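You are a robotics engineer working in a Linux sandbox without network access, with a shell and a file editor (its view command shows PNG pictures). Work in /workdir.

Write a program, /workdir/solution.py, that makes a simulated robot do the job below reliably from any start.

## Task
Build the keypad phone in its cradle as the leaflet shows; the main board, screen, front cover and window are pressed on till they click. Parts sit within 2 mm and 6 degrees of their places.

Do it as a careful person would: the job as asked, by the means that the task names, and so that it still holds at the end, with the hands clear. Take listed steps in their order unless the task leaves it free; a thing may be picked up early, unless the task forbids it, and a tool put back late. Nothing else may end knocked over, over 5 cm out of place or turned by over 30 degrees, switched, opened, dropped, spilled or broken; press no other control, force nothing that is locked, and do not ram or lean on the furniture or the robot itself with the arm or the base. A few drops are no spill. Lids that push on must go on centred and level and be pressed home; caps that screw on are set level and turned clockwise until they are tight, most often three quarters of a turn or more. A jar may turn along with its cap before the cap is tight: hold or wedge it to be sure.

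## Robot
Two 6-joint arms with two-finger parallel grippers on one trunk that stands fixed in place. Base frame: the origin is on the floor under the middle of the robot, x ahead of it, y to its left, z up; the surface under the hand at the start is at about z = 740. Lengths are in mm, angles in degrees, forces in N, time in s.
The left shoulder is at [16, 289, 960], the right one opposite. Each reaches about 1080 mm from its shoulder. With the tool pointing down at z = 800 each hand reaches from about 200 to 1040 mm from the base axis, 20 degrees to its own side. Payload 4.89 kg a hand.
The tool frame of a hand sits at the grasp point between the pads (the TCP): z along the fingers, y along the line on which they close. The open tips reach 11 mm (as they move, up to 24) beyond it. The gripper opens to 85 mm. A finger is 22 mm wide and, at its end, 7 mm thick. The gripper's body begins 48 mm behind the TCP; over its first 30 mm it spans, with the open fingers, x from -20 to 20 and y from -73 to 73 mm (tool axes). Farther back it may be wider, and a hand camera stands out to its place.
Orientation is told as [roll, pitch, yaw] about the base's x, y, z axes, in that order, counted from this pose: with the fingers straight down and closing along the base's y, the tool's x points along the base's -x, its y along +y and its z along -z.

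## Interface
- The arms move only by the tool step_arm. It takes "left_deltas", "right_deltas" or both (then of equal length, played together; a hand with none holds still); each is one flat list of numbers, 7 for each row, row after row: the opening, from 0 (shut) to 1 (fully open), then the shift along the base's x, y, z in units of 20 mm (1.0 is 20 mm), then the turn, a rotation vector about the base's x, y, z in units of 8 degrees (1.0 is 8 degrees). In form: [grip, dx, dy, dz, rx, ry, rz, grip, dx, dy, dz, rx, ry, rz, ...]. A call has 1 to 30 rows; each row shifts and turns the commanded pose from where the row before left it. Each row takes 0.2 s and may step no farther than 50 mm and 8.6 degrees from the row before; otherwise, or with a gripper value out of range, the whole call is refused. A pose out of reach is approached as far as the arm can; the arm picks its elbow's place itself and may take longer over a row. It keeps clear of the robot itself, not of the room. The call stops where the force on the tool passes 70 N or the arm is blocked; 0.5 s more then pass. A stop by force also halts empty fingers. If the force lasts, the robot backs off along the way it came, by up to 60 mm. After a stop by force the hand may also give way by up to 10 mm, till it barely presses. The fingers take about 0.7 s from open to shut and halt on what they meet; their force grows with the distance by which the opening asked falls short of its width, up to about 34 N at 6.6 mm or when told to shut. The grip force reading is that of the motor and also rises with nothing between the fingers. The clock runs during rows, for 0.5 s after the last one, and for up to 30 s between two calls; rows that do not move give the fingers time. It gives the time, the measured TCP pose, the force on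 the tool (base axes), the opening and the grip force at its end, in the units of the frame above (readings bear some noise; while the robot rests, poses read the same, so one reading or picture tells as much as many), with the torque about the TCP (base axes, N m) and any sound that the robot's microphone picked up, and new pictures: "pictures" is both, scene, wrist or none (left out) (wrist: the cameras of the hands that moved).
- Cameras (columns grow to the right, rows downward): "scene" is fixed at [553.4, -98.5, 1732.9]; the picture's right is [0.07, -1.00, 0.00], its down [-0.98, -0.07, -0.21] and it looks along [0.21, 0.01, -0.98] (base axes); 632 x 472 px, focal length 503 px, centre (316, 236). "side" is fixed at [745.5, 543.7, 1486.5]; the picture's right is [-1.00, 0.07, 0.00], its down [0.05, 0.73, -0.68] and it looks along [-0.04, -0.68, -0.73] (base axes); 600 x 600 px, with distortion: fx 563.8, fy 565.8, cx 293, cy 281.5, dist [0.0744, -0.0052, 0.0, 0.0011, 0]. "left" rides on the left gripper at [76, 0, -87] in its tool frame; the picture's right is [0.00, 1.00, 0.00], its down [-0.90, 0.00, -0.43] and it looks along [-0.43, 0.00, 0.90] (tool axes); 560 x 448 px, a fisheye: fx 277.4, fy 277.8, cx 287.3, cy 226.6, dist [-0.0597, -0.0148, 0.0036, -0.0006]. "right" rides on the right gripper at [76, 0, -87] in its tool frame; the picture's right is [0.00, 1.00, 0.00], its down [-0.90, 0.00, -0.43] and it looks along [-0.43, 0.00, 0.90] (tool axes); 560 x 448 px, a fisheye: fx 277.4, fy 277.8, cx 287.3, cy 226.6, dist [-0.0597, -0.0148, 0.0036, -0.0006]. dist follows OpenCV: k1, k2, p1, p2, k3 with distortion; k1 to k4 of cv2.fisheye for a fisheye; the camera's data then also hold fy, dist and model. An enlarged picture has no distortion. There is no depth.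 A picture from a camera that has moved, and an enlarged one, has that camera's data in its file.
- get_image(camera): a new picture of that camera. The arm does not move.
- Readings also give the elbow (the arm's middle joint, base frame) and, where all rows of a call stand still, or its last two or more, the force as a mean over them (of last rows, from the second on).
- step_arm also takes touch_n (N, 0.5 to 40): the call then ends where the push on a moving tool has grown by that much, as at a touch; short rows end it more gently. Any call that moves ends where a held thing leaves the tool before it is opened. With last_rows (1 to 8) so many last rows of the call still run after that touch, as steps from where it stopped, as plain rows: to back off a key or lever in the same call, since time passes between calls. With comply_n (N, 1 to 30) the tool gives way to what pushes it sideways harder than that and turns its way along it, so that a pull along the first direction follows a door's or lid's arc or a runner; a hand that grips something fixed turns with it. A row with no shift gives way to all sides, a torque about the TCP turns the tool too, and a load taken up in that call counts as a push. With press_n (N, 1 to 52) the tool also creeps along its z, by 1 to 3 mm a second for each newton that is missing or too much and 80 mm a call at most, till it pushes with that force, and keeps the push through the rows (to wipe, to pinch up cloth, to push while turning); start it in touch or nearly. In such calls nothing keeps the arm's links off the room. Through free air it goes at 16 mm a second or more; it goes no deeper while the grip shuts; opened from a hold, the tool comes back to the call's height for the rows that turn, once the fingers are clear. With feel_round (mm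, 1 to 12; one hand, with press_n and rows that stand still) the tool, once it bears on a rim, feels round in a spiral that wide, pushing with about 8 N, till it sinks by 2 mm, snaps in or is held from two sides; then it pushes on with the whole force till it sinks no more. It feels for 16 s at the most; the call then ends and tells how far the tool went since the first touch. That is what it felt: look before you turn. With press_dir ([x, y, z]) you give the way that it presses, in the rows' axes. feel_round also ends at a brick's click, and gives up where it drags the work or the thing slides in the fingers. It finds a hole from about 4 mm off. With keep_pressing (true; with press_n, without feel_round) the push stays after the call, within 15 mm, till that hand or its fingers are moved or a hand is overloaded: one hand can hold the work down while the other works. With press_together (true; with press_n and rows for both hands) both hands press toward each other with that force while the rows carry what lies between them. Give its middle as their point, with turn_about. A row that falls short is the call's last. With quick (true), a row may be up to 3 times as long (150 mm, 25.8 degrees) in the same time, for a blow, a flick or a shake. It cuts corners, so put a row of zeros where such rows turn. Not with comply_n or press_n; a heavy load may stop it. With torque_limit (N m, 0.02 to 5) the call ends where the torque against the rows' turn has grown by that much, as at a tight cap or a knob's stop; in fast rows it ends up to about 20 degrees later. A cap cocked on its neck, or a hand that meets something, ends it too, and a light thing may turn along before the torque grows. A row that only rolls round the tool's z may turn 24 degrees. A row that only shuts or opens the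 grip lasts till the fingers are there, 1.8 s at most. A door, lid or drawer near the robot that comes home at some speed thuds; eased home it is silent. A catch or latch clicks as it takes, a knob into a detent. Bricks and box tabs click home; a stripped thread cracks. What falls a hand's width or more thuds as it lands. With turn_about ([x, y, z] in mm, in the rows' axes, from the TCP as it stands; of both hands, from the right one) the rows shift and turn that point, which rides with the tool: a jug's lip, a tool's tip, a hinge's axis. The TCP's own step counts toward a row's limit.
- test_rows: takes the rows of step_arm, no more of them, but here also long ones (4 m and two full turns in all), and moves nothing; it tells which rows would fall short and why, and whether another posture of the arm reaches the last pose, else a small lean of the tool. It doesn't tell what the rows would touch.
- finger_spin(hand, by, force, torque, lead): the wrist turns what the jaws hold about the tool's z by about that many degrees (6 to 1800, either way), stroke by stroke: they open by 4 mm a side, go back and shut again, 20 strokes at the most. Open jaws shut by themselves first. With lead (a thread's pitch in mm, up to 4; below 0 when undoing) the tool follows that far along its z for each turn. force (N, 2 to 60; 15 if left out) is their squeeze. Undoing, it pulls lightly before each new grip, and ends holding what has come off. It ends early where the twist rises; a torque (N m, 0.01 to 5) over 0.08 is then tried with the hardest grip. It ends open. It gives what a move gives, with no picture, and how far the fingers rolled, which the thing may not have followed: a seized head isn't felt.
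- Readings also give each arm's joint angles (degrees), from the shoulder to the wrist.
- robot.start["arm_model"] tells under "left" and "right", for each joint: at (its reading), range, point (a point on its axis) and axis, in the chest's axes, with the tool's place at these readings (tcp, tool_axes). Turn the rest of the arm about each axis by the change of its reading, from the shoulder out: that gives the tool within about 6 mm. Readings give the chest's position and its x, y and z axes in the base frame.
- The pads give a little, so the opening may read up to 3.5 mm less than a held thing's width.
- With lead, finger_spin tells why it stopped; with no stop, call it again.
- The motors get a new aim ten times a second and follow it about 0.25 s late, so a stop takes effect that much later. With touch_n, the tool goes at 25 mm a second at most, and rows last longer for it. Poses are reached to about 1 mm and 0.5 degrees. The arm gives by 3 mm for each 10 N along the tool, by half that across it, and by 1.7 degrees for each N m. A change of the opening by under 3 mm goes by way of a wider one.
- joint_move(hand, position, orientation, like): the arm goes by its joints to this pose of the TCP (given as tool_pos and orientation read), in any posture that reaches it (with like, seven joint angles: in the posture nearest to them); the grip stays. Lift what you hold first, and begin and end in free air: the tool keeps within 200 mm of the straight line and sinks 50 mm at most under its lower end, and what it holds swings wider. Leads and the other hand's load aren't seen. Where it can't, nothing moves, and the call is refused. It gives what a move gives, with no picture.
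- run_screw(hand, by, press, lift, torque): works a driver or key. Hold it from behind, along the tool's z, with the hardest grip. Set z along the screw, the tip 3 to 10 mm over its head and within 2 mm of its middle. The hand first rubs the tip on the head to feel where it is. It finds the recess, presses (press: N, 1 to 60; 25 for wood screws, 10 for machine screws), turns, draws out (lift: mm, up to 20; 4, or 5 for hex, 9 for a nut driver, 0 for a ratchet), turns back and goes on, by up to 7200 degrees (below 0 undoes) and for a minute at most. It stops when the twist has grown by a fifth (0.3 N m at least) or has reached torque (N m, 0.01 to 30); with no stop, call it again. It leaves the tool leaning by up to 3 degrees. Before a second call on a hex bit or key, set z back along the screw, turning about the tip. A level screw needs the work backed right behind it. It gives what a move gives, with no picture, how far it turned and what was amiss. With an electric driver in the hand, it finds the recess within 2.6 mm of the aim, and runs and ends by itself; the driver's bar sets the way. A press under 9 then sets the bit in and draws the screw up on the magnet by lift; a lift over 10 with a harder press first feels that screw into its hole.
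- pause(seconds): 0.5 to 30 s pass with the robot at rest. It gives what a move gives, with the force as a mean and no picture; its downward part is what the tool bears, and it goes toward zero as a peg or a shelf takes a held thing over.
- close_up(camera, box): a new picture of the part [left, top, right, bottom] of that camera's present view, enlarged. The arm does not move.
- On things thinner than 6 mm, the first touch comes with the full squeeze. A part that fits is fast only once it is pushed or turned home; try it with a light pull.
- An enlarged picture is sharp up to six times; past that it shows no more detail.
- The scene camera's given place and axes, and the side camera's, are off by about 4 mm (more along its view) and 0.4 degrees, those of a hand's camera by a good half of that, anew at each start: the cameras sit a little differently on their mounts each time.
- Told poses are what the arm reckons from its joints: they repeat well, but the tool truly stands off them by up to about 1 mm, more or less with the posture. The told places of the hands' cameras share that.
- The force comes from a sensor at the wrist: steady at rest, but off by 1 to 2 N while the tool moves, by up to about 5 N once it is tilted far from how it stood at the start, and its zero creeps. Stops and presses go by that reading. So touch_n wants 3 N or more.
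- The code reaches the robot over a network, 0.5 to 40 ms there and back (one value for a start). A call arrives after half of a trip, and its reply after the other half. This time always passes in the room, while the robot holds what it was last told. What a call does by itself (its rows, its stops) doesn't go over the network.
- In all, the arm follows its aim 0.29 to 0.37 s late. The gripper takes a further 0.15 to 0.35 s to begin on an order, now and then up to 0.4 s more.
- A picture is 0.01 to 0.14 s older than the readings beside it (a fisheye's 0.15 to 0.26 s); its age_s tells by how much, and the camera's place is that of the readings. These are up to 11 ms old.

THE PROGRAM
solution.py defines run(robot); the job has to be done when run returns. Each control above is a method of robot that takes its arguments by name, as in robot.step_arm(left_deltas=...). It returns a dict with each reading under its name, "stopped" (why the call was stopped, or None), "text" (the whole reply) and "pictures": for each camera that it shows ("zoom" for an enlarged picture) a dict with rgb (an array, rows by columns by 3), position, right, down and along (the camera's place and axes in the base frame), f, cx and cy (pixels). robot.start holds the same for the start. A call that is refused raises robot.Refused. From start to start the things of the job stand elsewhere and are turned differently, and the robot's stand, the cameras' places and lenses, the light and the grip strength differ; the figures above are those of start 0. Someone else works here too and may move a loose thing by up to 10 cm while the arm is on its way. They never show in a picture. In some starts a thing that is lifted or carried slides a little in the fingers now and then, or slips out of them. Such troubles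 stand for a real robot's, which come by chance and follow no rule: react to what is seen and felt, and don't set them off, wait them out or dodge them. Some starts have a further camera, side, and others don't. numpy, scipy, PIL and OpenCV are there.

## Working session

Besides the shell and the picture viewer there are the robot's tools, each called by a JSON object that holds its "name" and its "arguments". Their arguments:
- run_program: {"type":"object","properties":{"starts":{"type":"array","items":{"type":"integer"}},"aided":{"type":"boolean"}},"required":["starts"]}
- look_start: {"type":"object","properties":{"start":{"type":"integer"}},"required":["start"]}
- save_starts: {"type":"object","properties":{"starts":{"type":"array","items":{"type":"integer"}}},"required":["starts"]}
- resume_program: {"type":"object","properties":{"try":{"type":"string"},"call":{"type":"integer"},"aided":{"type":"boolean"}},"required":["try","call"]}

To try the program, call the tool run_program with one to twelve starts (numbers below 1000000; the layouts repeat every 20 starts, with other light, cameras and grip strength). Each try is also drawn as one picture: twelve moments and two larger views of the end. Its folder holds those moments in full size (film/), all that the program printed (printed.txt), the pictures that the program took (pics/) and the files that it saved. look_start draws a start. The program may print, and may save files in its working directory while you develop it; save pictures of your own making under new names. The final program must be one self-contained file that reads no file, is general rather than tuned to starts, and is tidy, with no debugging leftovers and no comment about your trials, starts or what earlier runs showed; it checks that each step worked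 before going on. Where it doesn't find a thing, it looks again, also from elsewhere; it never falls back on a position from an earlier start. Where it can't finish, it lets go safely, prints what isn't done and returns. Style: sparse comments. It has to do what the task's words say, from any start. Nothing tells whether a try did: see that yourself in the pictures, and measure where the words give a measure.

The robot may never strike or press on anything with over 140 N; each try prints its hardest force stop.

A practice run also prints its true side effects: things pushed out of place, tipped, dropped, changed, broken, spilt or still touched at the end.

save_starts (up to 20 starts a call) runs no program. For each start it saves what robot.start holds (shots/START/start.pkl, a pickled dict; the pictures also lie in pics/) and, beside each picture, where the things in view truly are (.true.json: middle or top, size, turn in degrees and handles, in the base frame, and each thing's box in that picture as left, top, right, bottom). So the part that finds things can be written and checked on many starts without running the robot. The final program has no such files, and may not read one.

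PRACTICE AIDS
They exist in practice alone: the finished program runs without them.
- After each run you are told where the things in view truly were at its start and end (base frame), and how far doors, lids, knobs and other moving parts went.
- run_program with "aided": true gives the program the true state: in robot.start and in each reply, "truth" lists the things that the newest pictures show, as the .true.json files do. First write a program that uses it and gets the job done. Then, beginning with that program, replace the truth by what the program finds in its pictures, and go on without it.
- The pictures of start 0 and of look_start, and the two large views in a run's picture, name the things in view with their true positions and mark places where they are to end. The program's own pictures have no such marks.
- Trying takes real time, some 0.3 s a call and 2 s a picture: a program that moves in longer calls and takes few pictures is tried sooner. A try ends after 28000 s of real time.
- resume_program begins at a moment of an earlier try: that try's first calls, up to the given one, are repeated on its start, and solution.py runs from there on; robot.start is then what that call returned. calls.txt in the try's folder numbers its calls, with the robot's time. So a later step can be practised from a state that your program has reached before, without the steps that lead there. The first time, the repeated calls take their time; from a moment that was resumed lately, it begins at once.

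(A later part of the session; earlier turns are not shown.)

```bash
cd /workdir && cat parts/c_vision.py
```

```text
# ---------------------------------------------------------------- vision

LUMA = np.array([0.21, 0.72, 0.07], np.float32)


class View:
    """An enlarged picture of a hand camera, placed by the hand's pose and the camera's mount."""

    def __init__(self, picture, hand, width, mount):
        self.image = cv2.GaussianBlur(picture['rgb'].astype(np.float32), (0, 0), 0.8)
        self.focal = picture['f']
        self.centre = np.array([picture['cx'], picture['cy']])
        self.hand = hand
        u, _, v = np.linalg.svd([picture['right'], picture['down'], picture['along']])
        self.axes_in_hand = u @ v @ hand[:3, :3]
        self.set_mount(mount)
        slope = np.linalg.norm(self.image[::3, 1:] - self.image[::3, :-1], axis=2)
        self.noise = max(0.5, float(np.median(slope)))
        tip, gap = tip_length(width), width / 2
        self.boxes = [(hand, (-22, -75, 44), (22, 75, 90))]
        for side in (hand, hand @ frame(yaw=180)):
            self.boxes += [(side, (-12, gap - 0.5, -tip - 0.5), (12, gap + 11, 18)),
                           (side, (-20, gap + 2, 10), (20, 75, 44))]

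    def set_mount(self, mount):
        self.eye = apply(self.hand, CAMERA + mount[:3])
        self.axes = self.axes_in_hand @ (self.hand @ frame(0, 0, 0, *mount[3:]))[:3, :3].T

    def project(self, points):
        v = (points - self.eye) @ self.axes.T
        return self.centre + self.focal * v[..., :2] / np.maximum(v[..., 2:], 1.0)

    def pixel_size(self, point):
        return np.linalg.norm(point - self.eye) / self.focal

    def sample(self, pixels, image=None):
        pixels = pixels.astype(np.float32)
        return cv2.remap(self.image if image is None else image, pixels[..., 0], pixels[..., 1],
                         cv2.INTER_LINEAR, borderMode=cv2.BORDER_REPLICATE)

    def shows(self, points, boxes=(), margin=3):
        """Which points lie in the picture, with neither the fingers nor these boxes before them."""
        pixels = self.project(points)
        free = ((pixels > margin) & (pixels < np.array(self.image.shape[1::-1]) - margin)).all(1)
        for pose, low, high in (*self.boxes, *boxes):
            inverse = np.linalg.inv(pose)
            eye = apply(inverse, self.eye)
            ray = apply(inverse, points) - eye + 1e-9
            a, b = (low - eye) / ray, (high - eye) / ray
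            enter, leave = np.minimum(a, b).max(1), np.maximum(a, b).min(1)
            free &= (enter > leave) | (enter > 1) | (leave < 0)
        return free


def facing_edges(view, edges, pose):
    points = apply(pose, edges[:, :3])
    normals = edges[:, 3:5] @ pose[:3, :2].T
    sight = view.eye - points
    towards = (normals * sight).sum(1) / np.linalg.norm(sight, axis=1)
    keep = (edges[:, 5] == 0) | (edges[:, 5] * towards > np.where(edges[:, 5] > 0, 0.08, 0.0))
    return edges[keep], points[keep], normals[keep]


def match_edges(view, edges, pose, reach, boxes=()):
    """For each visible model point, the nearest strong edge across it within reach (mm)."""
    edges, points, normals = facing_edges(view, edges, pose)
    size = view.pixel_size(pose[:3, 3])
    span = max(2.0, reach / size)
    keep = view.shows(points, boxes, span + 4)
    if not keep.any():
        return np.zeros((0, 3)), np.zeros((0, 2)), np.zeros((0, 2)), np.zeros(0)
    edges, points, normals = edges[keep], points[keep], normals[keep]
    pixels = view.project(points)
    along = view.project(points + 0.1 * np.cross(pose[:3, 2], normals)) - pixels
    along /= np.linalg.norm(along, axis=1)[:, None]
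    across = np.c_[-along[:, 1], along[:, 0]]
    steps = np.arange(-np.ceil(span) - 1, np.ceil(span) + 1.1, 0.5)
    line = pixels[:, None] + steps[None, :, None] * across[:, None]
    profile = sum(view.sample(line + k * along[:, None]) for k in (-1.5, 0, 1.5)) / 3
    change = profile[:, 2:] - profile[:, :-2]
    slope = np.linalg.norm(change, axis=2)
    slope[edges[:, 6:7] * (change @ LUMA) > 0] = 0
    before, here, after, steps = slope[:, :-2], slope[:, 1:-1], slope[:, 2:], steps[2:-2]
    merit = np.sqrt(here) * np.exp(-1.4 * (steps / span) ** 2)
    merit *= (here > before) & (here >= after) & (here > 1.0 + 1.5 * view.noise)
    at = np.arange(len(points)), merit.argmax(1)
    bend = np.minimum(before[at] - 2 * here[at] + after[at], -1e-6)
    offset = steps[at[1]] + 0.25 * np.clip((before[at] - after[at]) / bend, -1, 1)
    found = merit[at] > 0
    misses = np.where(found, offset * size, np.inf)
    return edges[found, :3], (pixels + offset[:, None] * across)[found], across[found] * size, misses


def edge_errors(view, match, pose):
    model, pixels, across, _ = match
    return ((view.project(apply(pose, model)) - pixels) * across).sum(1)


def improve(errors, x, sigma, scale):
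    """Robust Gauss-Newton steps on errors(x), with a prior about zero of spread sigma."""
    for _ in range(3):
        r = errors(x)
        jacobian = np.stack([(errors(x + 1e-3 * e) - r) / 1e-3 for e in np.eye(len(x))], 1)
        weighted = jacobian.T / (1 + (r / scale) ** 2) / 0.25 ** 2
        x = x - np.linalg.solve(weighted @ jacobian + np.diag(sigma ** -2.0), weighted @ r + x / sigma ** 2)
    return x


def fit(view, edges, guess, sigma, reach=1.5, boxes=()):
    """The pose at which the edges lie on the picture's, and the share of them that do."""
    size = view.pixel_size(guess[:3, 3])
    x, sigma = np.zeros(6), np.array(sigma, float)
    least = max(0.3, 2 * size)
    for r in (*np.geomspace(max(reach, least), least, 4), least):
        match = match_edges(view, edges, guess @ frame(*x), r, boxes)
        x = improve(lambda x: edge_errors(view, match, guess @ frame(*x)), x, sigma, r / 4)
    pose = guess @ frame(*x)
    return pose, agreement(view, edges, pose, boxes)


def agreement(view, edges, pose, boxes=()):
    size = view.pixel_size(pose[:3, 3])
    misses = match_edges(view, edges, pose, max(0.4, 2 * size), boxes)[3]
    return np.sum(np.abs(misses) < max(0.2, size)) / max(len(misses), 15)


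def search(view, edges, middle, radius, yaws, cell, count=4):
    """Level poses within radius of middle (a pose's origin) at which the edges match best."""
    top = middle[2] + np.median(edges[:, 2])
    border = int(np.linalg.norm(edges[:, :2], axis=1).max() / cell + 8 / cell + 2)
    inner = 2 * int(radius / cell) + 1
    axis = (np.arange(inner + 2 * border) - inner // 2 - border) * cell
    grid = np.stack(np.broadcast_arrays(middle[0] + axis[None], middle[1] + axis[:, None], top), -1)
    blur = 0.4 * cell / view.pixel_size(middle)
    flat = view.sample(view.project(grid), cv2.GaussianBlur(view.image, (0, 0), max(blur, 0.3)))
    slopes = cv2.Sobel(flat, -1, 1, 0) / 8 + 1j * cv2.Sobel(flat, -1, 0, 1) / 8
    energy = (np.abs(slopes) ** 2).sum(2) + (3.0 + 2 * view.noise) ** 2
    unsigned = (slopes ** 2).sum(2) / energy
    signed = slopes @ LUMA * np.sqrt(3 / energy)
    signed *= np.abs(unsigned) / (np.abs(signed) + 0.1)
    turns = np.exp(-2j * np.pi * np.arange(24) / 24)
    maps = [[cv2.GaussianBlur(field.real.astype(np.float32), (0, 0), 0.7) for field in fields]
            for fields in ((unsigned * t ** 2 for t in turns), (-signed * t for t in turns))]
    best, best_yaw = np.full((inner, inner), -1, np.float32), np.zeros((inner, inner))
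    for yaw in yaws:
        seen, points, normals = facing_edges(view, edges, frame(*middle, yaw))
        points = view.eye + (points - view.eye) * (top - view.eye[2]) / (points[:, 2:] - view.eye[2])
        cells = np.clip(np.round((points - middle)[:, :2] / cell).astype(int) + border, 0, 2 * border)
        bins = np.round(np.arctan2(normals[:, 1], normals[:, 0]) * 12 / np.pi + 12 * (seen[:, 6] < 0))
        score = np.zeros_like(best)
        for (u, v), k, contrast in zip(cells, bins.astype(int) % 24, seen[:, 6]):
            score += maps[int(contrast != 0)][k][v:v + inner, u:u + inner]
        score /= len(cells)
        best_yaw[score > best] = yaw
        best = np.maximum(best, score)
    poses = []
    for _ in range(count):
        v, u = np.unravel_index(best.argmax(), best.shape)
        if best[v, u] > 0.15:
            poses.append(frame(*grid[v + border, u + border, :2], middle[2], best_yaw[v, u]))
        cv2.circle(best, (int(u), int(v)), 5, -1, -1)
    return poses


COLOURS = {  # ranges of hue, saturation and value
    'red': (-20, 15, 0.22, 1, 0.2, 2), 'orange': (14, 38, 0.22, 1, 0.3, 2), 'yellow': (34, 85, 0.12, 1, 0.35, 2),
    'gold': (25, 85, 0.12, 1, 0.1, 2), 'tan': (28, 65, 0.12, 0.7, 0.3, 2), 'green': (95, 195, 0.14, 1, 0.12, 2), 'blue': (200, 255, 0.12, 1, 0.1, 2),
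    'grey': (-60, 300, 0, 0.25, 0.45, 2), 'black': (-60, 300, 0, 0.6, 0, 0.52), 'dull': (-60, 300, 0, 0.22, 0, 2)}


def coloured(view, points, names):
    hsv = cv2.cvtColor(view.sample(view.project(points)[None]) / 255, cv2.COLOR_RGB2HSV)[0]
    hsv[:, 0] = wrap(hsv[:, 0] - 120) + 120
    ranges = np.array([COLOURS[name] for name in names])
    return ((hsv >= ranges[:, ::2]) & (hsv <= ranges[:, 1::2])).all(1)


def crispness(view, edges, pose, boxes=()):
    """How clearly the picture has edges along the model's, from 0 to 1."""
    edges, points, normals = facing_edges(view, edges, pose)
    step = max(0.15, view.pixel_size(pose[:3, 3]))
    seen = view.shows(points, boxes)
    across, along = (np.diff(view.sample(view.project(np.stack([points - step * d, points + step * d]))), axis=0)[0]
                     for d in (normals, np.cross(pose[:3, 2], normals)))
    across[edges[:, 6] * (across @ LUMA) > 0] = 0
    across, along = (across ** 2).sum(1), (along ** 2).sum(1)
    return ((across - along) / (across + along + (5 + 4 * view.noise) ** 2))[seen].sum() / max(seen.sum(), len(seen) / 3)


def likeness(view, part, pose):
    points = apply(pose, [patch[:3] for patch in part.colours])
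    right = coloured(view, points, [patch[3] for patch in part.colours])[view.shows(points)]
    shape = max(0.0, crispness(view, part.outline, pose)) * agreement(view, part.outline, pose)
    return np.sqrt(shape) * (right.mean() ** 1.5 if len(right) else 0.0)


def on_bench(view, part, pose):
    """The share of bare mat or kit board round a part; the leaflet's drawings have little."""
    ring = apply(pose, rect(0, 0, -4, part.size[0] + 16, part.size[1] + 16, step=6)[:, :3])
    return np.mean(coloured(view, ring, ['green']) | coloured(view, ring, ['dull']))


def spot(view, part, guess, radius, turn=180.0, height=None, taken=None, bench=False, lean=False):
    """Likeness and pose of the best match within radius and turn of the guess.

    It must lie apart from the taken places of other parts, and with bench on the bench. With lean it may lie aslant.
    """
    cell = max(1.1 * view.pixel_size(guess[:3, 3]), min(part.radius / 35, radius / 8), radius / 150)
    turn = min(turn, part.period / 2)
    yaws = yaw_of(guess) + np.linspace(-turn, turn, 2 * int(np.radians(turn) * part.radius / cell / 1.2) + 1)
    sigma = (3, 3, height or part.radius / 40, part.turning, 0.01, 0.01)
    poses = search(view, part.outline, guess[:3, 3], radius, yaws, cell, 2 if taken is None else 6)
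    if turn > 90:
        poses += [pose @ frame(yaw=180) for pose in poses]
    best = 0.0, guess
    for pose in poses:
        if any(other.covers(place, pose[:3, 3]) for other, place in (taken or {}).items()):
            continue
        pose = fit(view, part.outline, pose, sigma, 2 * cell)[0]
        score = likeness(view, part, pose)
        if lean and not part.small and score < 0.8:
            aslant = fit(view, part.edges, pose, (3, 3, 5, 3, 8, 8), 3.0)[0]
            score, pose = max((score, pose), (likeness(view, part, aslant) - 0.1, aslant), key=first)
        if bench:
            score *= min(1.0, on_bench(view, part, pose) + 0.35)
        if score > best[0]:
            best = score, pose
    return best


def pin_down(view, part, guess, radius, turn, height, lean=False):
    """A coarse search, then a fine one that tells neighbouring edges apart."""
    coarse = spot(view, part, guess, radius, turn, height, lean=lean)
    guess = frame(*coarse[1][:2, 3], guess[2, 3], yaw_of(coarse[1]))
    return max(coarse, spot(view, part, guess, 3.5, 3, height, lean=lean), key=first)


def recognise(view, part, finder):
    """Likeness, pose and form of the best match that the finder gives: upright, or else tumbled."""
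    score, pose = finder(part)
    if not part.tumbled or score > 0.6 and crispness(view, part.mark, pose) > 0.55:
        return score, pose, part
    return max([(0.8 * score, pose, part)] + [(*finder(form), form) for form in part.tumbled], key=first)
```

```bash
cd /workdir && cat parts/d_arm.py; cat dev.py; cat resume.py; cat part.sh lg.sh; cat build.py
```

```text
# ---------------------------------------------------------------- the arms

class Trouble(Exception):
    """A step did not work; it may be tried again."""


CRUISE = 806.0  # TCP height at which the fingers clear all that lies on the bench
CARRY = 774.0   # height of the underside of a part that is carried


def numbers(pose):
    roll, pitch, yaw = Rotation.from_matrix(pose[:3, :3]).as_euler('xyz', degrees=True)
    return np.array([*pose[:3, 3], yaw, pitch, roll])


class Arm:
    """Aims and readings are x, y, z, yaw, pitch and roll of the TCP."""

    def __init__(self, robot, name):
        self.robot, self.name = robot, name
        self.shoulder = np.array(robot.start['arm_model'][name]['point'][0][:2]) + robot.start['chest position'][:2]
        self.lens = robot.start['pictures'][name]
        self.mount = np.zeros(6)
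        self.cradle = None  # as this arm reckons it
        self.parked = False
        self.opening = 85.0
        self.held = None    # the pose of the part in the hand
        self.clicked = False
        self.read(robot.start)
        self.aim = self.measured.copy()

    def read(self, reply):
        self.reply = reply
        self.measured = np.r_[reply[self.name + '_tool_pos'], reply[self.name + '_orientation'][::-1]]
        self.pose = frame(*self.measured)
        self.width = reply[self.name + '_grip_width']
        self.force = np.array(reply[self.name + '_force'])
        self.clicked |= any(sound in str(reply.get('heard')) for sound in ('snap', 'click'))

    @property
    def tip_height(self):
        return self.measured[2] - tip_length(self.width)

    @property
    def gripping(self):
        return self.opening > 0 and self.width > self.opening + 1.5 and self.reply[self.name + '_grasp_force'] > 2.5

    def spare_reach(self, point):
        span = 100 + np.sqrt(817.0 ** 2 - (max(point[2], CRUISE) - 718) ** 2)
        return np.hypot(span, 127) - np.linalg.norm(point[:2] - self.shoulder)

    def strain(self, pose):
        """Grows as the hand turns far round, or leans away from the shoulder."""
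        inward, yaw = self.shoulder - pose[:2, 3], abs(yaw_of(pose))
        return yaw // 125 * 10 + yaw / 200 - 5 * pose[:2, 2] @ inward / np.linalg.norm(inward)

    def within_reach(self, pose, margin=15):
        pose = pose.copy()
        inward = self.shoulder - pose[:2, 3]
        pose[:2, 3] += inward / np.linalg.norm(inward) * max(0, margin - self.spare_reach(pose[:3, 3]))
        return pose

    def play(self, aims, **options):
        """Runs one row for each aim; returns why it stopped, if it did."""
        self.parked = False
        for start in range(0, len(aims), 30):
            rows = []
            for aim in aims[start:start + 30]:
                step = np.round(aim - self.aim, 1)
                turn = frame(*self.aim + step)[:3, :3] @ frame(*self.aim)[:3, :3].T
                rows += [np.clip((self.opening + 0.4) / 85, 0, 1) if self.opening else 0, *step[:3] / 20,
                         *Rotation.from_matrix(turn).as_rotvec(degrees=True) / 8]
                self.aim = self.aim + step
            self.read(self.robot.step_arm(**{self.name + '_deltas': [float(v) for v in rows]}, **options))
            trace(self, len(rows) // 7, options)  #DEV
            if self.reply['stopped']:
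                return self.reply['stopped']
        return None

    def wait(self, rows=2, **options):
        return self.play([self.aim] * rows, **options)

    def follow(self, aims):
        stop = self.play([*aims, aims[-1], aims[-1]])
        if not stop and np.abs(self.measured - self.aim).max() > 1.2:
            stop = self.wait(3)
        miss = self.measured - self.aim
        if stop or np.abs(miss).max() > 3.0:
            self.aim = self.measured.copy()
            raise Trouble((stop or f'the {self.name} arm fell short').split(';')[0])
        self.aim = self.aim + np.where(np.abs(miss) > 0.9, 0.7, 0.12) * miss

    def move(self, *poses, step=45.0):
        aims = [self.aim]
        for goal in map(numbers, poses):
            leg = goal - aims[-1]
            count = int(max(np.linalg.norm(leg[:3]) / step, np.abs(leg[3:]).sum() / 8.2)) + 1
            aims += list(np.linspace(aims[-1], goal, count + 1)[1:])
        self.follow(aims[1:])

    def travel(self, pose, opening=None):
        """Goes up, across and down; the fingers open or shut on the way."""
        height, step = (CRUISE, 45.0) if self.held is None else (CARRY - pose[2, :3] @ self.held[:3, 3], 28.0)
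        self.opening = self.opening if opening is None else opening
        self.move(*(raised(p, max(0.0, height - p[2, 3])) for p in (frame(*self.aim), pose)), pose, step=step)

    def settle(self, pose, tolerance):
        """The arm stops anywhere in its dead band, so it comes at the pose anew until it is close."""
        goal, tolerance = numbers(pose), np.array(tolerance, float)
        for attempt in range(25):
            off = np.abs(self.measured - goal) > tolerance * 1.04 ** attempt
            if not off.any():
                break
            sign = (-1) ** attempt
            away = goal + off * (2.4 + attempt * 0.37 % 1.2) * np.array([sign, sign, 1, sign / 2, sign / 2, sign / 2])
            self.follow([away, *np.linspace(away, goal, 4)])

    def lower(self, depth, force=3.0, step=1.0):
        """Goes down by depth at most; tells whether it met something."""
        aims = np.linspace(self.aim, self.aim - [0, 0, depth, 0, 0, 0], int(depth / step) + 2)[1:]
        stop = self.play([*aims, aims[-1]], touch_n=force)
        if stop:
            self.aim[2] = self.measured[2]
        return bool(stop)

    def rise(self, height):
        self.move(raised(frame(*self.aim), height), step=6.0)

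    def back_off(self, height=8.0):
        """Rises from a push, under which the arm has given way from its aim by an unknown amount."""
        top = self.aim + [0, 0, height + 0.3 * max(self.force[2], 0), 0, 0, 0]
        self.play([*np.linspace(self.aim, top, 4)[1:], top, top])
        self.aim = self.measured.copy()

    def set_opening(self, opening):
        self.opening = opening
        self.wait(3)

    def park(self):
        if not self.parked:
            self.travel(frame(self.shoulder[0] + 370, self.shoulder[1] * 1.12, TABLE + 240), 85.0)
            self.parked = True

    def look(self, points):
        """An enlarged picture that takes in these points."""
        down = np.array([0.9025, 0, 0.4306])
        v = apply(np.linalg.inv(self.pose), points) - CAMERA - self.mount[:3]
        v = v @ np.array([(0, 1, 0), down, np.cross((0, 1, 0), down)]).T
        off_axis = np.linalg.norm(v[:, :2], axis=1) + 1e-9
        angle = np.arctan2(off_axis, v[:, 2])
        bent = angle * np.polyval([*self.lens['dist'][::-1], 1], angle ** 2)
        pixels = self.lens['f'] * v[:, :2] * (bent / off_axis)[:, None] + (self.lens['cx'], self.lens['cy'])
        limits = np.array(self.lens['rgb'].shape[1::-1])
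        half = np.clip(np.ptp(pixels, axis=0) / 2 + 3, 40, limits / 2)
        middle = np.clip((pixels.min(0) + pixels.max(0)) / 2, half, limits - half)
        box = [int(v) for v in (*(middle - half), *(middle + half))]
        picture = self.robot.close_up(camera=self.name, box=box)['pictures']['zoom']
        keep(picture, self, box)  #DEV
        return View(picture, self.pose, self.width, self.mount)


def around(point, radius):
    return point + radius * disc(0, 0, 0, 1, 12)[:, :3]


#DEV{
SHOTS = []
TAG = ['']
CALLS = [0]


def log(*a):
    with open('log.txt', 'a') as f:
        print(*a, file=f)


def keep(picture, arm, box):
    CALLS[0] += 1
    m = {k: v for k, v in picture.items() if k != 'rgb'}
    m.update(png=cv2.imencode('.png', picture['rgb'])[1], hand=arm.pose, w=arm.width, mount=arm.mount.copy(), arm=arm.name, tag=TAG[0], box=box)
    SHOTS.append(m)
    log(f'    [picture {len(SHOTS) - 1} {TAG[0]} box {box} f {picture["f"]}]')


def trace(arm, rows, options):
    CALLS[0] += 1
    r = arm.reply
    extra = {k: v for k, v in r.items() if k not in ('text', 'pictures', 'stopped', 't') and not k.startswith(('left', 'right', 'chest', 'truth', 'stopped'))}
    log(f'      #{CALLS[0]} {arm.name[0]} t={r["t"]:.1f} n={rows} at', np.round(arm.measured, 1), 'err', np.round(arm.measured - arm.aim, 1), 'F', arm.force, f'o={arm.opening:.1f} w={arm.width} g={r[arm.name + "_grasp_force"]}', options or '', (r['stopped'] or '')[:110], extra or '')
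    if r.get('heard'): log('  HEARD', r['heard'], CALLS[0])


STATES = {}


def state(job, part):
    STATES[part.name] = dict(call=CALLS[0], places={k.name: v.copy() for k, v in job.places.items()}, seats={k.name: v.copy() for k, v in job.seats.items()}, kit=job.kit, homes={k.name: v for k, v in job.homes.items()},
        arm=job.arms.index(job.arm), arms=[{k: (v.copy() if isinstance(v, np.ndarray) else v) for k, v in vars(a).items() if k not in ('robot', 'reply', 'lens')} for a in job.arms],
        lens=[{k: a.lens[k] for k in ('f', 'cx', 'cy', 'dist')} for a in job.arms])


def dump():
    pickle.dump(STATES, open('states.pkl', 'wb'))
    pickle.dump(SHOTS, open('shots.pkl', 'wb'))


np.set_printoptions(suppress=True, linewidth=250, precision=2)
#DEV}
import json, glob, numpy as np, pickle, cv2
from mont import mont
def truth(i):
    T={}
    for f in glob.glob(f'/workdir/shots/{i}/pics/*.true.json'):
        for t in json.load(open(f))['things']: T[t['name']]=t
    return T
def start(i): return pickle.load(open(f'/workdir/shots/{i}/start.pkl','rb'))
def proj(c,P):
    v=(np.asarray(P,float)-c['position'])@np.array([c['right'],c['down'],c['along']]).T
    x,y,z=v[...,0],v[...,1],v[...,2]; m=c.get('model'); fy=c.get('fy',c['f'])
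    if m=='fisheye':
        r=np.hypot(x,y)+1e-9; th=np.arctan2(r,z); k=c['dist']; td=th*(1+k[0]*th**2+k[1]*th**4+k[2]*th**6+k[3]*th**8); a,b=td*x/r,td*y/r
    else:
        a,b=x/z,y/z
        if m:
            k=c['dist']; r2=a*a+b*b; s=1+k[0]*r2+k[1]*r2*r2+k[4]*r2**3
            a,b=a*s+2*k[2]*a*b+k[3]*(r2+2*a*a),b*s+k[2]*(r2+2*b*b)+2*k[3]*a*b
    return np.stack([c['cx']+c['f']*a,c['cy']+fy*b],-1)
def ortho(c,x0,x1,y0,y1,z,res):
    X,Y=np.meshgrid(np.arange(x1,x0,-res),np.arange(y1,y0,-res),indexing='ij')
    U=proj(c,np.stack([X,Y,np.full_like(X,z,dtype=float)],-1)).astype(np.float32)
    return cv2.remap(c['rgb'],U[...,0],U[...,1],cv2.INTER_LINEAR)
"""resume.py RUN 'part name' [n parts]: builds a solution.py that goes on from that try's state"""
import sys,glob,pickle,base64,subprocess
d=glob.glob('/workdir/runs/%s*'%sys.argv[1])[0]
S=pickle.load(open(d+'/states.pkl','rb')); name=[k for k in S if sys.argv[2] in k][0]; s=S[name]
n=int(sys.argv[3]) if len(sys.argv)>3 else 99
open('/workdir/x_tmp.py','w').write('''
def run(robot):
    import base64
    s = pickle.loads(base64.b64decode(%r))
    P = {p.name: p for p in ORDER + [CRADLE]}
    job = Job.__new__(Job)
    job.arms = []
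    CALLS[0] = s['call']
    for v, lens in zip(s['arms'], s['lens']):
        a = Arm.__new__(Arm); vars(a).update(v); a.robot = robot; a.lens = dict(lens, rgb=np.zeros((448, 560, 3))); a.reply = robot.start
        job.arms.append(a)
    job.arm = job.arms[s['arm']]
    job.places = {P[k]: v for k, v in s['places'].items()}
    job.seats = {P[k]: v for k, v in s['seats'].items()}
    job.kit = s['kit']; job.laid = None; job.tried = []; job.homes = {P[k]: v for k, v in s.get('homes', {}).items()}
    k = ORDER.index(P[%r])
    try:
        job.assemble(ORDER[k:k + %d])
    except Trouble as t:
        print(t)
    finally:
        dump()
    for arm in job.arms:
        arm.park()
'''%(base64.b64encode(pickle.dumps(s)),name,n))
subprocess.run(['python3','build.py','dev','x_tmp.py'])
print(d.split('/')[-1],'call',s['call'],name)
#!/bin/bash
# part.sh RUN 'part' lines
grep -v -e '^      #' -e '  seen' -e 'phone:' /workdir/runs/$1/log.txt | sed -n "/^PART $2/,\$p" | sed -E 's/ box .*//; s/ +/ /g; s/np.float64\(([-0-9]+\.[0-9]{1,2})[0-9]*\)/\1/g; s/(lean=-?[0-9]+\)) .*/\1/; s/ -?0\.( |\])/ 0\1/g' | cut -c1-130 | tr '\n' '|' | sed 's/| \[picture \([0-9]*\)[^|]*/ <\1>/g' | tr '|' '\n' | head -${3:-30}
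#!/bin/bash
grep -v -e '^      #' -e '  seen' -e '\[picture' /workdir/runs/$1*/log.txt | cut -c1-${2:-170}
"""build.py [dev|final] [main file]: joins parts/*.py into src.py and solution.py"""
import sys,glob,re
mode=sys.argv[1] if len(sys.argv)>1 else 'dev'
files=sorted(glob.glob('/workdir/parts/*.py'))
s=''.join(open(f).read() for f in files)
open('/workdir/src.py','w').write(s)
for extra in sys.argv[2:]: s+='\n\n'+open(extra).read()
if mode=='final':
    s=re.sub(r'#DEV\{.*?#DEV\}\n','',s,flags=re.S)
    s=''.join(l for l in s.splitlines(True) if '#DEV' not in l)
    s=re.sub(r'\n{4,}','\n\n\n',s).rstrip()+'\n'
if mode!='src': open('/workdir/solution.py','w').write(s)
```

{"name": "run_program", "arguments": {"starts": [29,31,32,33]}}

```text
start 29: the program ran to its end; ended at 1061 s after 562 calls; force stops 0; side effects: none; picture: runs/034_start29/film.png
truly, at the start (base frame, mm): back shell middle [650.0, 3.0, 745.0], turned -102.0 degrees; slim battery middle [744.0, 271.0, 754.0], turned -73.0 degrees; round loudspeaker middle [676.0, 290.0, 754.0], turned -73.0 degrees; vibration motor middle [687.0, 254.0, 754.0], turned -73.0 degrees; square camera middle [698.0, 215.0, 754.0], turned -73.0 degrees; torch lamp middle [628.0, 276.0, 754.0], turned -73.0 degrees; earpiece middle [639.0, 239.0, 753.0], turned -73.0 degrees; microphone middle [651.0, 201.0, 753.0], turned -73.0 degrees; number keypad middle [730.0, -168.0, 754.0], turned -92.0 degrees; call keypad middle [803.0, -248.0, 754.0], turned -92.0 degrees; main board middle [579.0, 221.0, 752.0], turned -73.0 degrees; small screen middle [805.0, -178.0, 753.0], turned -92.0 degrees; front cover middle [647.0, -202.0, 749.0], turned -92.0 degrees; screen window middle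 [728.0, -236.0, 752.0], turned -92.0 degrees; small parts board middle [660.0, 246.0, 745.0], turned -73.0 degrees; charge display middle [705.0, 435.0, 754.0], turned -90.0 degrees
truly, at the end (base frame, mm): back shell middle [740.0, 10.0, 757.0], turned -90.0 degrees; slim battery middle [740.0, 31.0, 756.0], turned -90.0 degrees; round loudspeaker middle [732.0, -10.0, 756.0], turned -76.0 degrees; square camera middle [740.0, -29.0, 756.0], turned -90.0 degrees; number keypad middle [740.0, 41.0, 764.0], turned -90.0 degrees; call keypad middle [740.0, 17.0, 764.0], turned -91.0 degrees; main board middle [740.0, 9.0, 761.0], turned -90.0 degrees; small screen middle [740.0, -14.0, 762.0], turned -90.0 degrees; front cover middle [740.0, 10.0, 762.0], turned -90.0 degrees; screen window middle [740.0, -16.0, 767.0], turned -90.0 degrees; charging board middle [705.0, 497.0, 758.0], turned -90.0 degrees; charge display middle [705.0, 435.0, 754.0], turned -90.0 degrees; fittings board middle [710.0, 465.0, 745.0], turned -90.0 degrees; power bank lid middle [620.0, 690.0, 747.0], turned -90.0 degrees; small parts board middle [660.0, 246.0, 745.0], turned -73.0 degrees; port plate middle [780.0, 465.0, 753.0], turned -90.0 degrees
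Trouble: the fingers missed the loudspeaker.
Trouble: the torch lamp is not in its seat.
Trouble: stopped in row 7 (left hand): the held thing left the tool.
Trouble: the fingers missed the main board.
The phone is built.

start 31: the program ran to its end; ended at 860 s after 461 calls; force stops 0; side effects: none; picture: runs/034_start31/film.png
truly, at the start (base frame, mm): back shell middle [777.0, 119.0, 745.0], turned -89.0 degrees; slim battery middle [702.0, 326.0, 754.0], turned -74.0 degrees; round loudspeaker middle [634.0, 345.0, 754.0], turned -74.0 degrees; vibration motor middle [645.0, 309.0, 754.0], turned -74.0 degrees; square camera middle [656.0, 271.0, 754.0], turned -74.0 degrees; torch lamp middle [586.0, 331.0, 754.0], turned -74.0 degrees; earpiece middle [597.0, 295.0, 753.0], turned -74.0 degrees; microphone middle [608.0, 257.0, 753.0], turned -74.0 degrees; number keypad middle [670.0, -123.0, 754.0], turned -96.0 degrees; call keypad middle [737.0, -208.0, 754.0], turned -96.0 degrees; main board middle [536.0, 277.0, 752.0], turned -74.0 degrees; small screen middle [744.0, -139.0, 753.0], turned -96.0 degrees; front cover middle [552.0, -161.0, 749.0], turned -136.0 degrees; screen window middle [663.0, -191.0, 752.0], turned -96.0 degrees; small parts board middle [618.0, 301.0, 745.0], turned -74.0 degrees; fascia parts board middle [656.0, -158.0, 745.0], turned -96.0 degrees
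truly, at the end (base frame, mm): back shell middle [690.0, 59.0, 757.0], turned -90.0 degrees; slim battery middle [691.0, 81.0, 756.0], turned -90.0 degrees; round loudspeaker middle [683.0, 41.0, 756.0], turned -75.0 degrees; vibration motor middle [703.0, 40.0, 756.0], turned -90.0 degrees; square camera middle [691.0, 21.0, 756.0], turned -90.0 degrees; torch lamp middle [691.0, 9.0, 756.0], turned -91.0 degrees; earpiece middle [690.0, 7.0, 762.0], turned -89.0 degrees; microphone middle [686.0, 112.0, 762.0], turned -90.0 degrees; number keypad middle [691.0, 91.0, 764.0], turned -90.0 degrees; call keypad middle [690.0, 67.0, 764.0], turned -90.0 degrees; main board middle [690.0, 59.0, 761.0], turned -90.0 degrees; small screen middle [690.0, 35.0, 762.0], turned -90.0 degrees; front cover middle [690.0, 59.0, 762.0], turned -90.0 degrees; screen window middle [690.0, 34.0, 767.0], turned -90.0 degrees; button cap middle [588.0, 515.0, 756.0], turned -90.0 degrees; charge display middle [655.0, 485.0, 754.0], turned -90.0 degrees
Trouble: the back shell was not under the fingers.
Trouble: the back shell was not where it had been.
The phone is built.

start 32: the program ran to its end; ended at 833 s after 447 calls; force stops 0; side effects: none; picture: runs/034_start32/film.png
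truly, at the start (base frame, mm): back shell middle [885.0, 53.0, 745.0], turned -135.0 degrees; slim battery middle [780.0, 253.0, 754.0], turned -88.0 degrees; round loudspeaker middle [718.0, 288.0, 754.0], turned -88.0 degrees; vibration motor middle [720.0, 250.0, 754.0], turned -88.0 degrees; square camera middle [722.0, 210.0, 754.0], turned -88.0 degrees; torch lamp middle [668.0, 286.0, 754.0], turned -88.0 degrees; earpiece middle [670.0, 248.0, 753.0], turned -88.0 degrees; microphone middle [672.0, 208.0, 753.0], turned -88.0 degrees; number keypad middle [839.0, -106.0, 754.0], turned -83.0 degrees; call keypad middle [922.0, -175.0, 754.0], turned -83.0 degrees; main board middle [607.0, 245.0, 752.0], turned -88.0 degrees; small screen middle [914.0, -105.0, 753.0], turned -83.0 degrees; front cover middle [761.0, -151.0, 749.0], turned -83.0 degrees; screen window middle [847.0, -173.0, 752.0], turned -83.0 degrees; small parts board middle [692.0, 249.0, 745.0], turned -88.0 degrees; button cap middle [688.0, 515.0, 756.0], turned -90.0 degrees
truly, at the end (base frame, mm): back shell middle [791.0, 59.0, 757.0], turned -90.0 degrees; slim battery middle [790.0, 81.0, 756.0], turned -90.0 degrees; round loudspeaker middle [783.0, 41.0, 756.0], turned -90.0 degrees; vibration motor middle [804.0, 40.0, 756.0], turned -90.0 degrees; square camera middle [790.0, 21.0, 756.0], turned -90.0 degrees; torch lamp middle [790.0, 9.0, 756.0], turned -90.0 degrees; earpiece middle [791.0, 7.0, 762.0], turned -90.0 degrees; microphone middle [786.0, 111.0, 762.0], turned -92.0 degrees; number keypad middle [791.0, 91.0, 764.0], turned -90.0 degrees; call keypad middle [790.0, 67.0, 764.0], turned -90.0 degrees; main board middle [791.0, 59.0, 761.0], turned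 -90.0 degrees; small screen middle [791.0, 35.0, 762.0], turned -90.0 degrees; front cover middle [791.0, 59.0, 762.0], turned -90.0 degrees; screen window middle [791.0, 34.0, 767.0], turned -90.0 degrees; button cap middle [688.0, 515.0, 756.0], turned -90.0 degrees; charge display middle [755.0, 485.0, 754.0], turned -90.0 degrees
The phone is built.

start 33: the program ran to its end; ended at 813 s after 428 calls; force stops 0; side effects: none; picture: runs/034_start33/film.png
truly, at the start (base frame, mm): back shell middle [615.0, 10.0, 745.0], turned -33.0 degrees; slim battery middle [810.0, 277.0, 754.0], turned -86.0 degrees; round loudspeaker middle [747.0, 310.0, 754.0], turned -86.0 degrees; vibration motor middle [750.0, 272.0, 754.0], turned -86.0 degrees; square camera middle [753.0, 232.0, 754.0], turned -86.0 degrees; torch lamp middle [697.0, 306.0, 754.0], turned -86.0 degrees; earpiece middle [700.0, 268.0, 753.0], turned -86.0 degrees; microphone middle [703.0, 228.0, 753.0], turned -86.0 degrees; number keypad middle [671.0, -130.0, 754.0], turned -73.0 degrees; call keypad middle [766.0, -183.0, 754.0], turned -73.0 degrees; main board middle [637.0, 263.0, 752.0], turned -86.0 degrees; small screen middle [745.0, -116.0, 753.0], turned -73.0 degrees; front cover middle [590.0, -217.0, 749.0], turned 172.0 degrees; screen window middle [692.0, -195.0, 752.0], turned -73.0 degrees; small parts board middle [722.0, 270.0, 745.0], turned -86.0 degrees; charge display middle [705.0, 485.0, 754.0], turned -90.0 degrees
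truly, at the end (base frame, mm): back shell middle [740.0, 59.0, 757.0], turned -90.0 degrees; slim battery middle [740.0, 82.0, 756.0], turned -90.0 degrees; round loudspeaker middle [732.0, 41.0, 756.0], turned -85.0 degrees; vibration motor middle [753.0, 41.0, 756.0], turned -90.0 degrees; square camera middle [740.0, 21.0, 756.0], turned -90.0 degrees; torch lamp middle [740.0, 9.0, 756.0], turned -90.0 degrees; earpiece middle [740.0, 8.0, 762.0], turned -90.0 degrees; microphone middle [736.0, 112.0, 762.0], turned -91.0 degrees; number keypad middle [741.0, 91.0, 764.0], turned -90.0 degrees; call keypad middle [741.0, 67.0, 764.0], turned -90.0 degrees; main board middle [740.0, 59.0, 761.0], turned -90.0 degrees; small screen middle [740.0, 35.0, 762.0], turned -90.0 degrees; front cover middle [740.0, 59.0, 762.0], turned -90.0 degrees; screen window middle [740.0, 34.0, 767.0], turned -92.0 degrees; button cap middle [638.0, 515.0, 756.0], turned -90.0 degrees; charge display middle [705.0, 485.0, 754.0], turned -90.0 degrees
The phone is built.
```

```bash
cd /workdir && ./part.sh 034_start29 'vibration motor' 110
```

```text
PART vibration motor <33>
 seek vibration motor 0.95 [689.38 253.93 748.16 -73.42 0 0. ] <34>
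 locate vibration motor 0.98 [687.13 253.77 751.92 -73.29 0 0. ] moved [-0.49 -2.21 3.76 0.13] 
 felt -0.47 pose [687.16 253.65 751.46 -73.26 0 0. ] 0.98
 grip Grip(turn=0, shift=0, width=7, tips=2.0, lean=0) <35>
 open fingers 0.95 [ 0.12 -0.38 -25.94 0 -0. 0 ]  <36>
 in hand 0.85 [ 0.57 -0.07 0 -0.02 -0.02 0 ] w 6.7 23.6 <37> <38>
 in hand 0.91 [-0.03 -0.01 0 -0.03 -0.05 0.01] w 6.7 24.2
 DOWN vibration motor False [-0.04 -0.23 1.74 0.14 -0.05 0.21] F [-0.1 -0.4 0.4] <39>
 INSPECT vibration motor 0.98 0.91 [-0.47 -0.03 -0.06]
 TAP vibration motor 0.44 False
PART loudspeaker <40>
 seek loudspeaker 0.92 [677.6 290.84 749.29 -73.84 0 0. ] <41>
 locate loudspeaker 0.58 [675.95 289.96 750.89 -91.34 0 0. ] moved [ 0.9 -1.63 1.59 -0.5 ] 
 felt 0.93 pose [675.96 290.17 751.82 -90.34 0 0. ] 0.85
 grip Grip(turn=0, shift=0, width=18.1, tips=0.1, lean=0) <42>
 open fingers 0.95 [ -0.49 -0.04 -24.48 -0.04 0.1 0.3 ] 
TROUBLE the fingers missed the loudspeaker
PART loudspeaker <43>
 locate loudspeaker 0.54 [675.77 290.22 751.11 -90.84 0 0. ] moved [-0.04 -0.19 -0.7 -0.5 ] 
 felt 0.6 pose [675.75 290.35 751.72 -90.84 0 0. ] 0.82
 grip Grip(turn=45, shift=0, width=18.1, tips=-0.5, lean=0) <44> <45>
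 open fingers 0.88 [ 0.49 -0.31 -23.78 -45.04 -0.14 0 ]  <46>
 locate loudspeaker 0.91 [579.4 -59.95 739.81 -91.36 0 0. ] moved [-0.05 -0.6 -0.19 -1. ] 
 felt 0.6 pose [579.4 -59.82 740.42 -90.36 0 0. ] 1.0
 grip Grip(turn=0, shift=0, width=18.1, tips=0.1, lean=0) <47>
 open fingers 0.9 [ 0.38 -0.47 -24.39 0.04 0 0.1 ]  <48>
 in hand 0.96 [ 0.01 -0.02 0 0. -0.01 0.02] w 17.8 8.1 <49> <50>
 in hand 0.98 [ 0.03 0.09 0 -0. -0.02 0.03] w 17.8 7.8
 DOWN loudspeaker False [-0.2 0.2 4. -0.03 -0.02 -0.07] F [-0.3 0.8 1.1] <51>
 INSPECT loudspeaker 1.0 0.98 [-0.37 0.01 -1. ]
 TAP loudspeaker 0.4 False
PART torch lamp <52>
 seek torch lamp 0.95 [629.75 276.28 747.55 -73.1 0 0. ] <53>
 locate torch lamp 0.97 [628.52 276.18 750.32 -73.28 0 0. ] moved [-0.26 -1.2 2.77 -0.18] 
 felt 1.19 pose [628.3 276.1 751.52 -73.26 0 0. ] 0.96
 grip Grip(turn=90, shift=0, width=6.1, tips=1.9, lean=0) <54>
 open fingers 0.85 [ -0.27 -0.53 -26.08 -89.83 -0.3 -0.1 ]  <55>
 in hand 0.92 [ 0.88 -0.14 0 -0. 0 0.01] w 5.9 25.8 <56> <57>
 in hand 0.96 [ 0 -0.05 0 0. -0.01 0.01] w 5.9 25.6
 DOWN torch lamp False [-0.15 0.33 2.5 -0.03 0.01 0.21] F [0.1 0.3 2.2] <58>
 INSPECT torch lamp 0.59 0.8 [0.02 0.03 0.13]
 TAP torch lamp 2.2 False
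 COAX torch lamp [ 0.02 0.03 0 0.13 0 0. ] excess 2.1 <59>
 INSPECT torch lamp 0.83 0.84 [ 0.61 -0.17 -0.16]
 TAP torch lamp 2.2 False
 COAX torch lamp [ 0.61 -0.17 -0.23 -0.16 0 -0. ] excess 2.4 <60>
 INSPECT torch lamp 0.78 0.88 [0.6 0.38 0.31]
 TAP torch lamp 1.9 False
 COAX torch lamp [ 0.6 0.38 -0.08 0.31 0 0. ] excess 2.5 <61>
 INSPECT torch lamp 0.8 0.87 [ 0.6 0.41 -0.33]
 TAP torch lamp 2.5 False
TROUBLE the torch lamp is not in its seat
PART torch lamp <62>
 locate torch lamp 0.81 [739.72 -41.66 753.91 -90.38 0 -0. ] moved [-0.27 -0.43 0.35 0.23] 
 felt 2.31 pose [739.17 -41.68 756.22 -90.39 0 -0. ] 0.79
 grip Grip(turn=90, shift=0, width=6.1, tips=1.9, lean=0) <63>
 open fingers 0.69 [ -0.11 -0.46 -25.98 -90.23 0 -0. ]  <64>
 in hand 0.71 [ 0.72 0.07 0 -0. 0.01 0 ] w 5.9 25.7 <65> <66>
 in hand 0.75 [-0.09 -0.09 0 -0. 0.02 0 ] w 5.9 25.2
 DOWN torch lamp True [-0.24 0.08 2.6 -0.02 0 -0.02] F [-0.5 0.2 0.6] <67>
 INSPECT torch lamp 1.0 0.98 [-0.46 -0.17 0.2 ]
 TAP torch lamp 0.3 False
PART camera <68>
 seek camera 0.81 [700.93 215.43 748.96 -73.55 0 0. ] <69>
 locate camera 0.85 [698.77 214.83 748.94 -71.23 0 0. ] moved [-0.03 -2.25 -0.01 2.32] 
 felt 2.47 pose [698.61 215.39 751.42 -72.92 0 0. ] 0.73
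 grip Grip(turn=0, shift=-1.7, width=11, tips=2.2, lean=0) <70>
 open fingers 0.86 [ 2.21 -0.49 -26.49 -0.31 0.2 0 ]  <71>
 in hand 0.83 [-0.02 0.07 0 -0.03 0.02 0 ] w 11.1 10.9 <72> <73>
 in hand 0.85 [ 0.12 -0.12 0 -0.08 0.06 0.02] w 10.7 9.9
 DOWN camera False [ 0.24 -0.22 2.8 -0.09 -0.04 -0.08] F [ 0.4 -0.6 2.6] <74>
 INSPECT camera 1.0 0.74 [-0.3 -0.08 -0.47]
 TAP camera 0.1 False
PART main board <75>
 locate main board 0.94 [579. 220.84 751.55 -73.19 0 0. ] moved [ 1.64 1.59 4.63 -0.12] 
 felt -0.34 pose [578.99 220.81 751.22 -73.22 0 0. ] 0.93
 grip Grip(turn=0, shift=0, width=45, tips=-3.2, lean=0) <76>
 open fingers 0.94 [ 0.08 0.08 -18.28 0.12 -0.2 0 ] 
TROUBLE stopped in row 7 (left hand): the held thing left the tool <77>
 seek main board 0.76 [623.86 162.66 746.74 -79.24 4.71 -6.55]
PART main board <78>
 locate main board 0.69 [623.71 162.34 747.24 -79.2 4.75 -6.95] moved [ 0.28 -0.2 0.5 0.03] 
 felt -0.16 pose [623.71 162.33 747.08 -79.22 4.75 -6.95] 0.82
 grip Grip(turn=0, shift=0, width=45, tips=-3.2, lean=0) <79>
 open fingers 0.93 [ 0.2 -0.27 -20.79 0.01 -0.07 -0.16] grounded
TROUBLE the fingers missed the main board
PART main board <80>
 locate main board 0.71 [622.24 161.96 747.32 -79.81 4.68 -7.1 ] moved [ 0.08 -1.51 0.24 -0.6 ] 
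 felt -0.46 pose [622.22 161.92 746.87 -79.84 4.67 -7.1 ] 0.84
 grip Grip(turn=0, shift=0, width=45, tips=-0.6, lean=32) <81>
 open fingers 0.68 [-10.49 -0.07 -21.23 0.03 31.85 0.25]  <82>
 locate main board 0.93 [579.11 221.65 750.94 -73.52 0 0. ] moved [-0.67 0.34 -0.27 -0.34] 
 felt -0.13 pose [579.1 221.65 750.82 -73.53 0 0. ] 0.94
 grip Grip(turn=0, shift=0, width=45, tips=-3.2, lean=0) <83>
 open fingers 0.89 [ -0.05 -0.39 -18.28 0.14 0.2 -0.1 ]  <84>
 in hand 0.87 [-0.14 -0.13 0.59 0.03 0.23 1.04] w 44.8 7.7 <85> <86>
 in hand 0.9 [-0.08 0.19 0.07 0.16 0.46 1.43] w 44.8 8.1
 DOWN main board False [0.11 0.28 2.36 0.05 0.16 0.63] F [-0.5 0.5 1.1] <87>
 INSPECT main board 0.87 0.98 [-0.23 -0.22 -0.31]
 HEARD snap 367
 TAP main board 0.0 True
 press 8 -0.3 [-1.9 1. 7.3] True
PART screen <88>
 locate screen 0.99 [ 805.4 -178.68 750.3 -91.97 0 0. ] moved [-0.47 0.49 2.5 -0.1 ] 
 felt 0.81 pose [ 805.44 -178.59 751.12 -91.89 0 0. ] 0.86
 grip Grip(turn=0, shift=0, width=36, tips=0, lean=0) <89>
 open fingers 0.91 [ -0.57 -0.63 -22.88 -0.29 0.1 0 ]  <90>
 in hand 0.81 [ 0.49 0.03 0.04 -0.37 0 1.25] w 35.9 7.6 <91> <92>
 in hand 0.91 [-0.08 0.02 0.04 -0.15 -0.05 2.55] w 35.9 7.9
```

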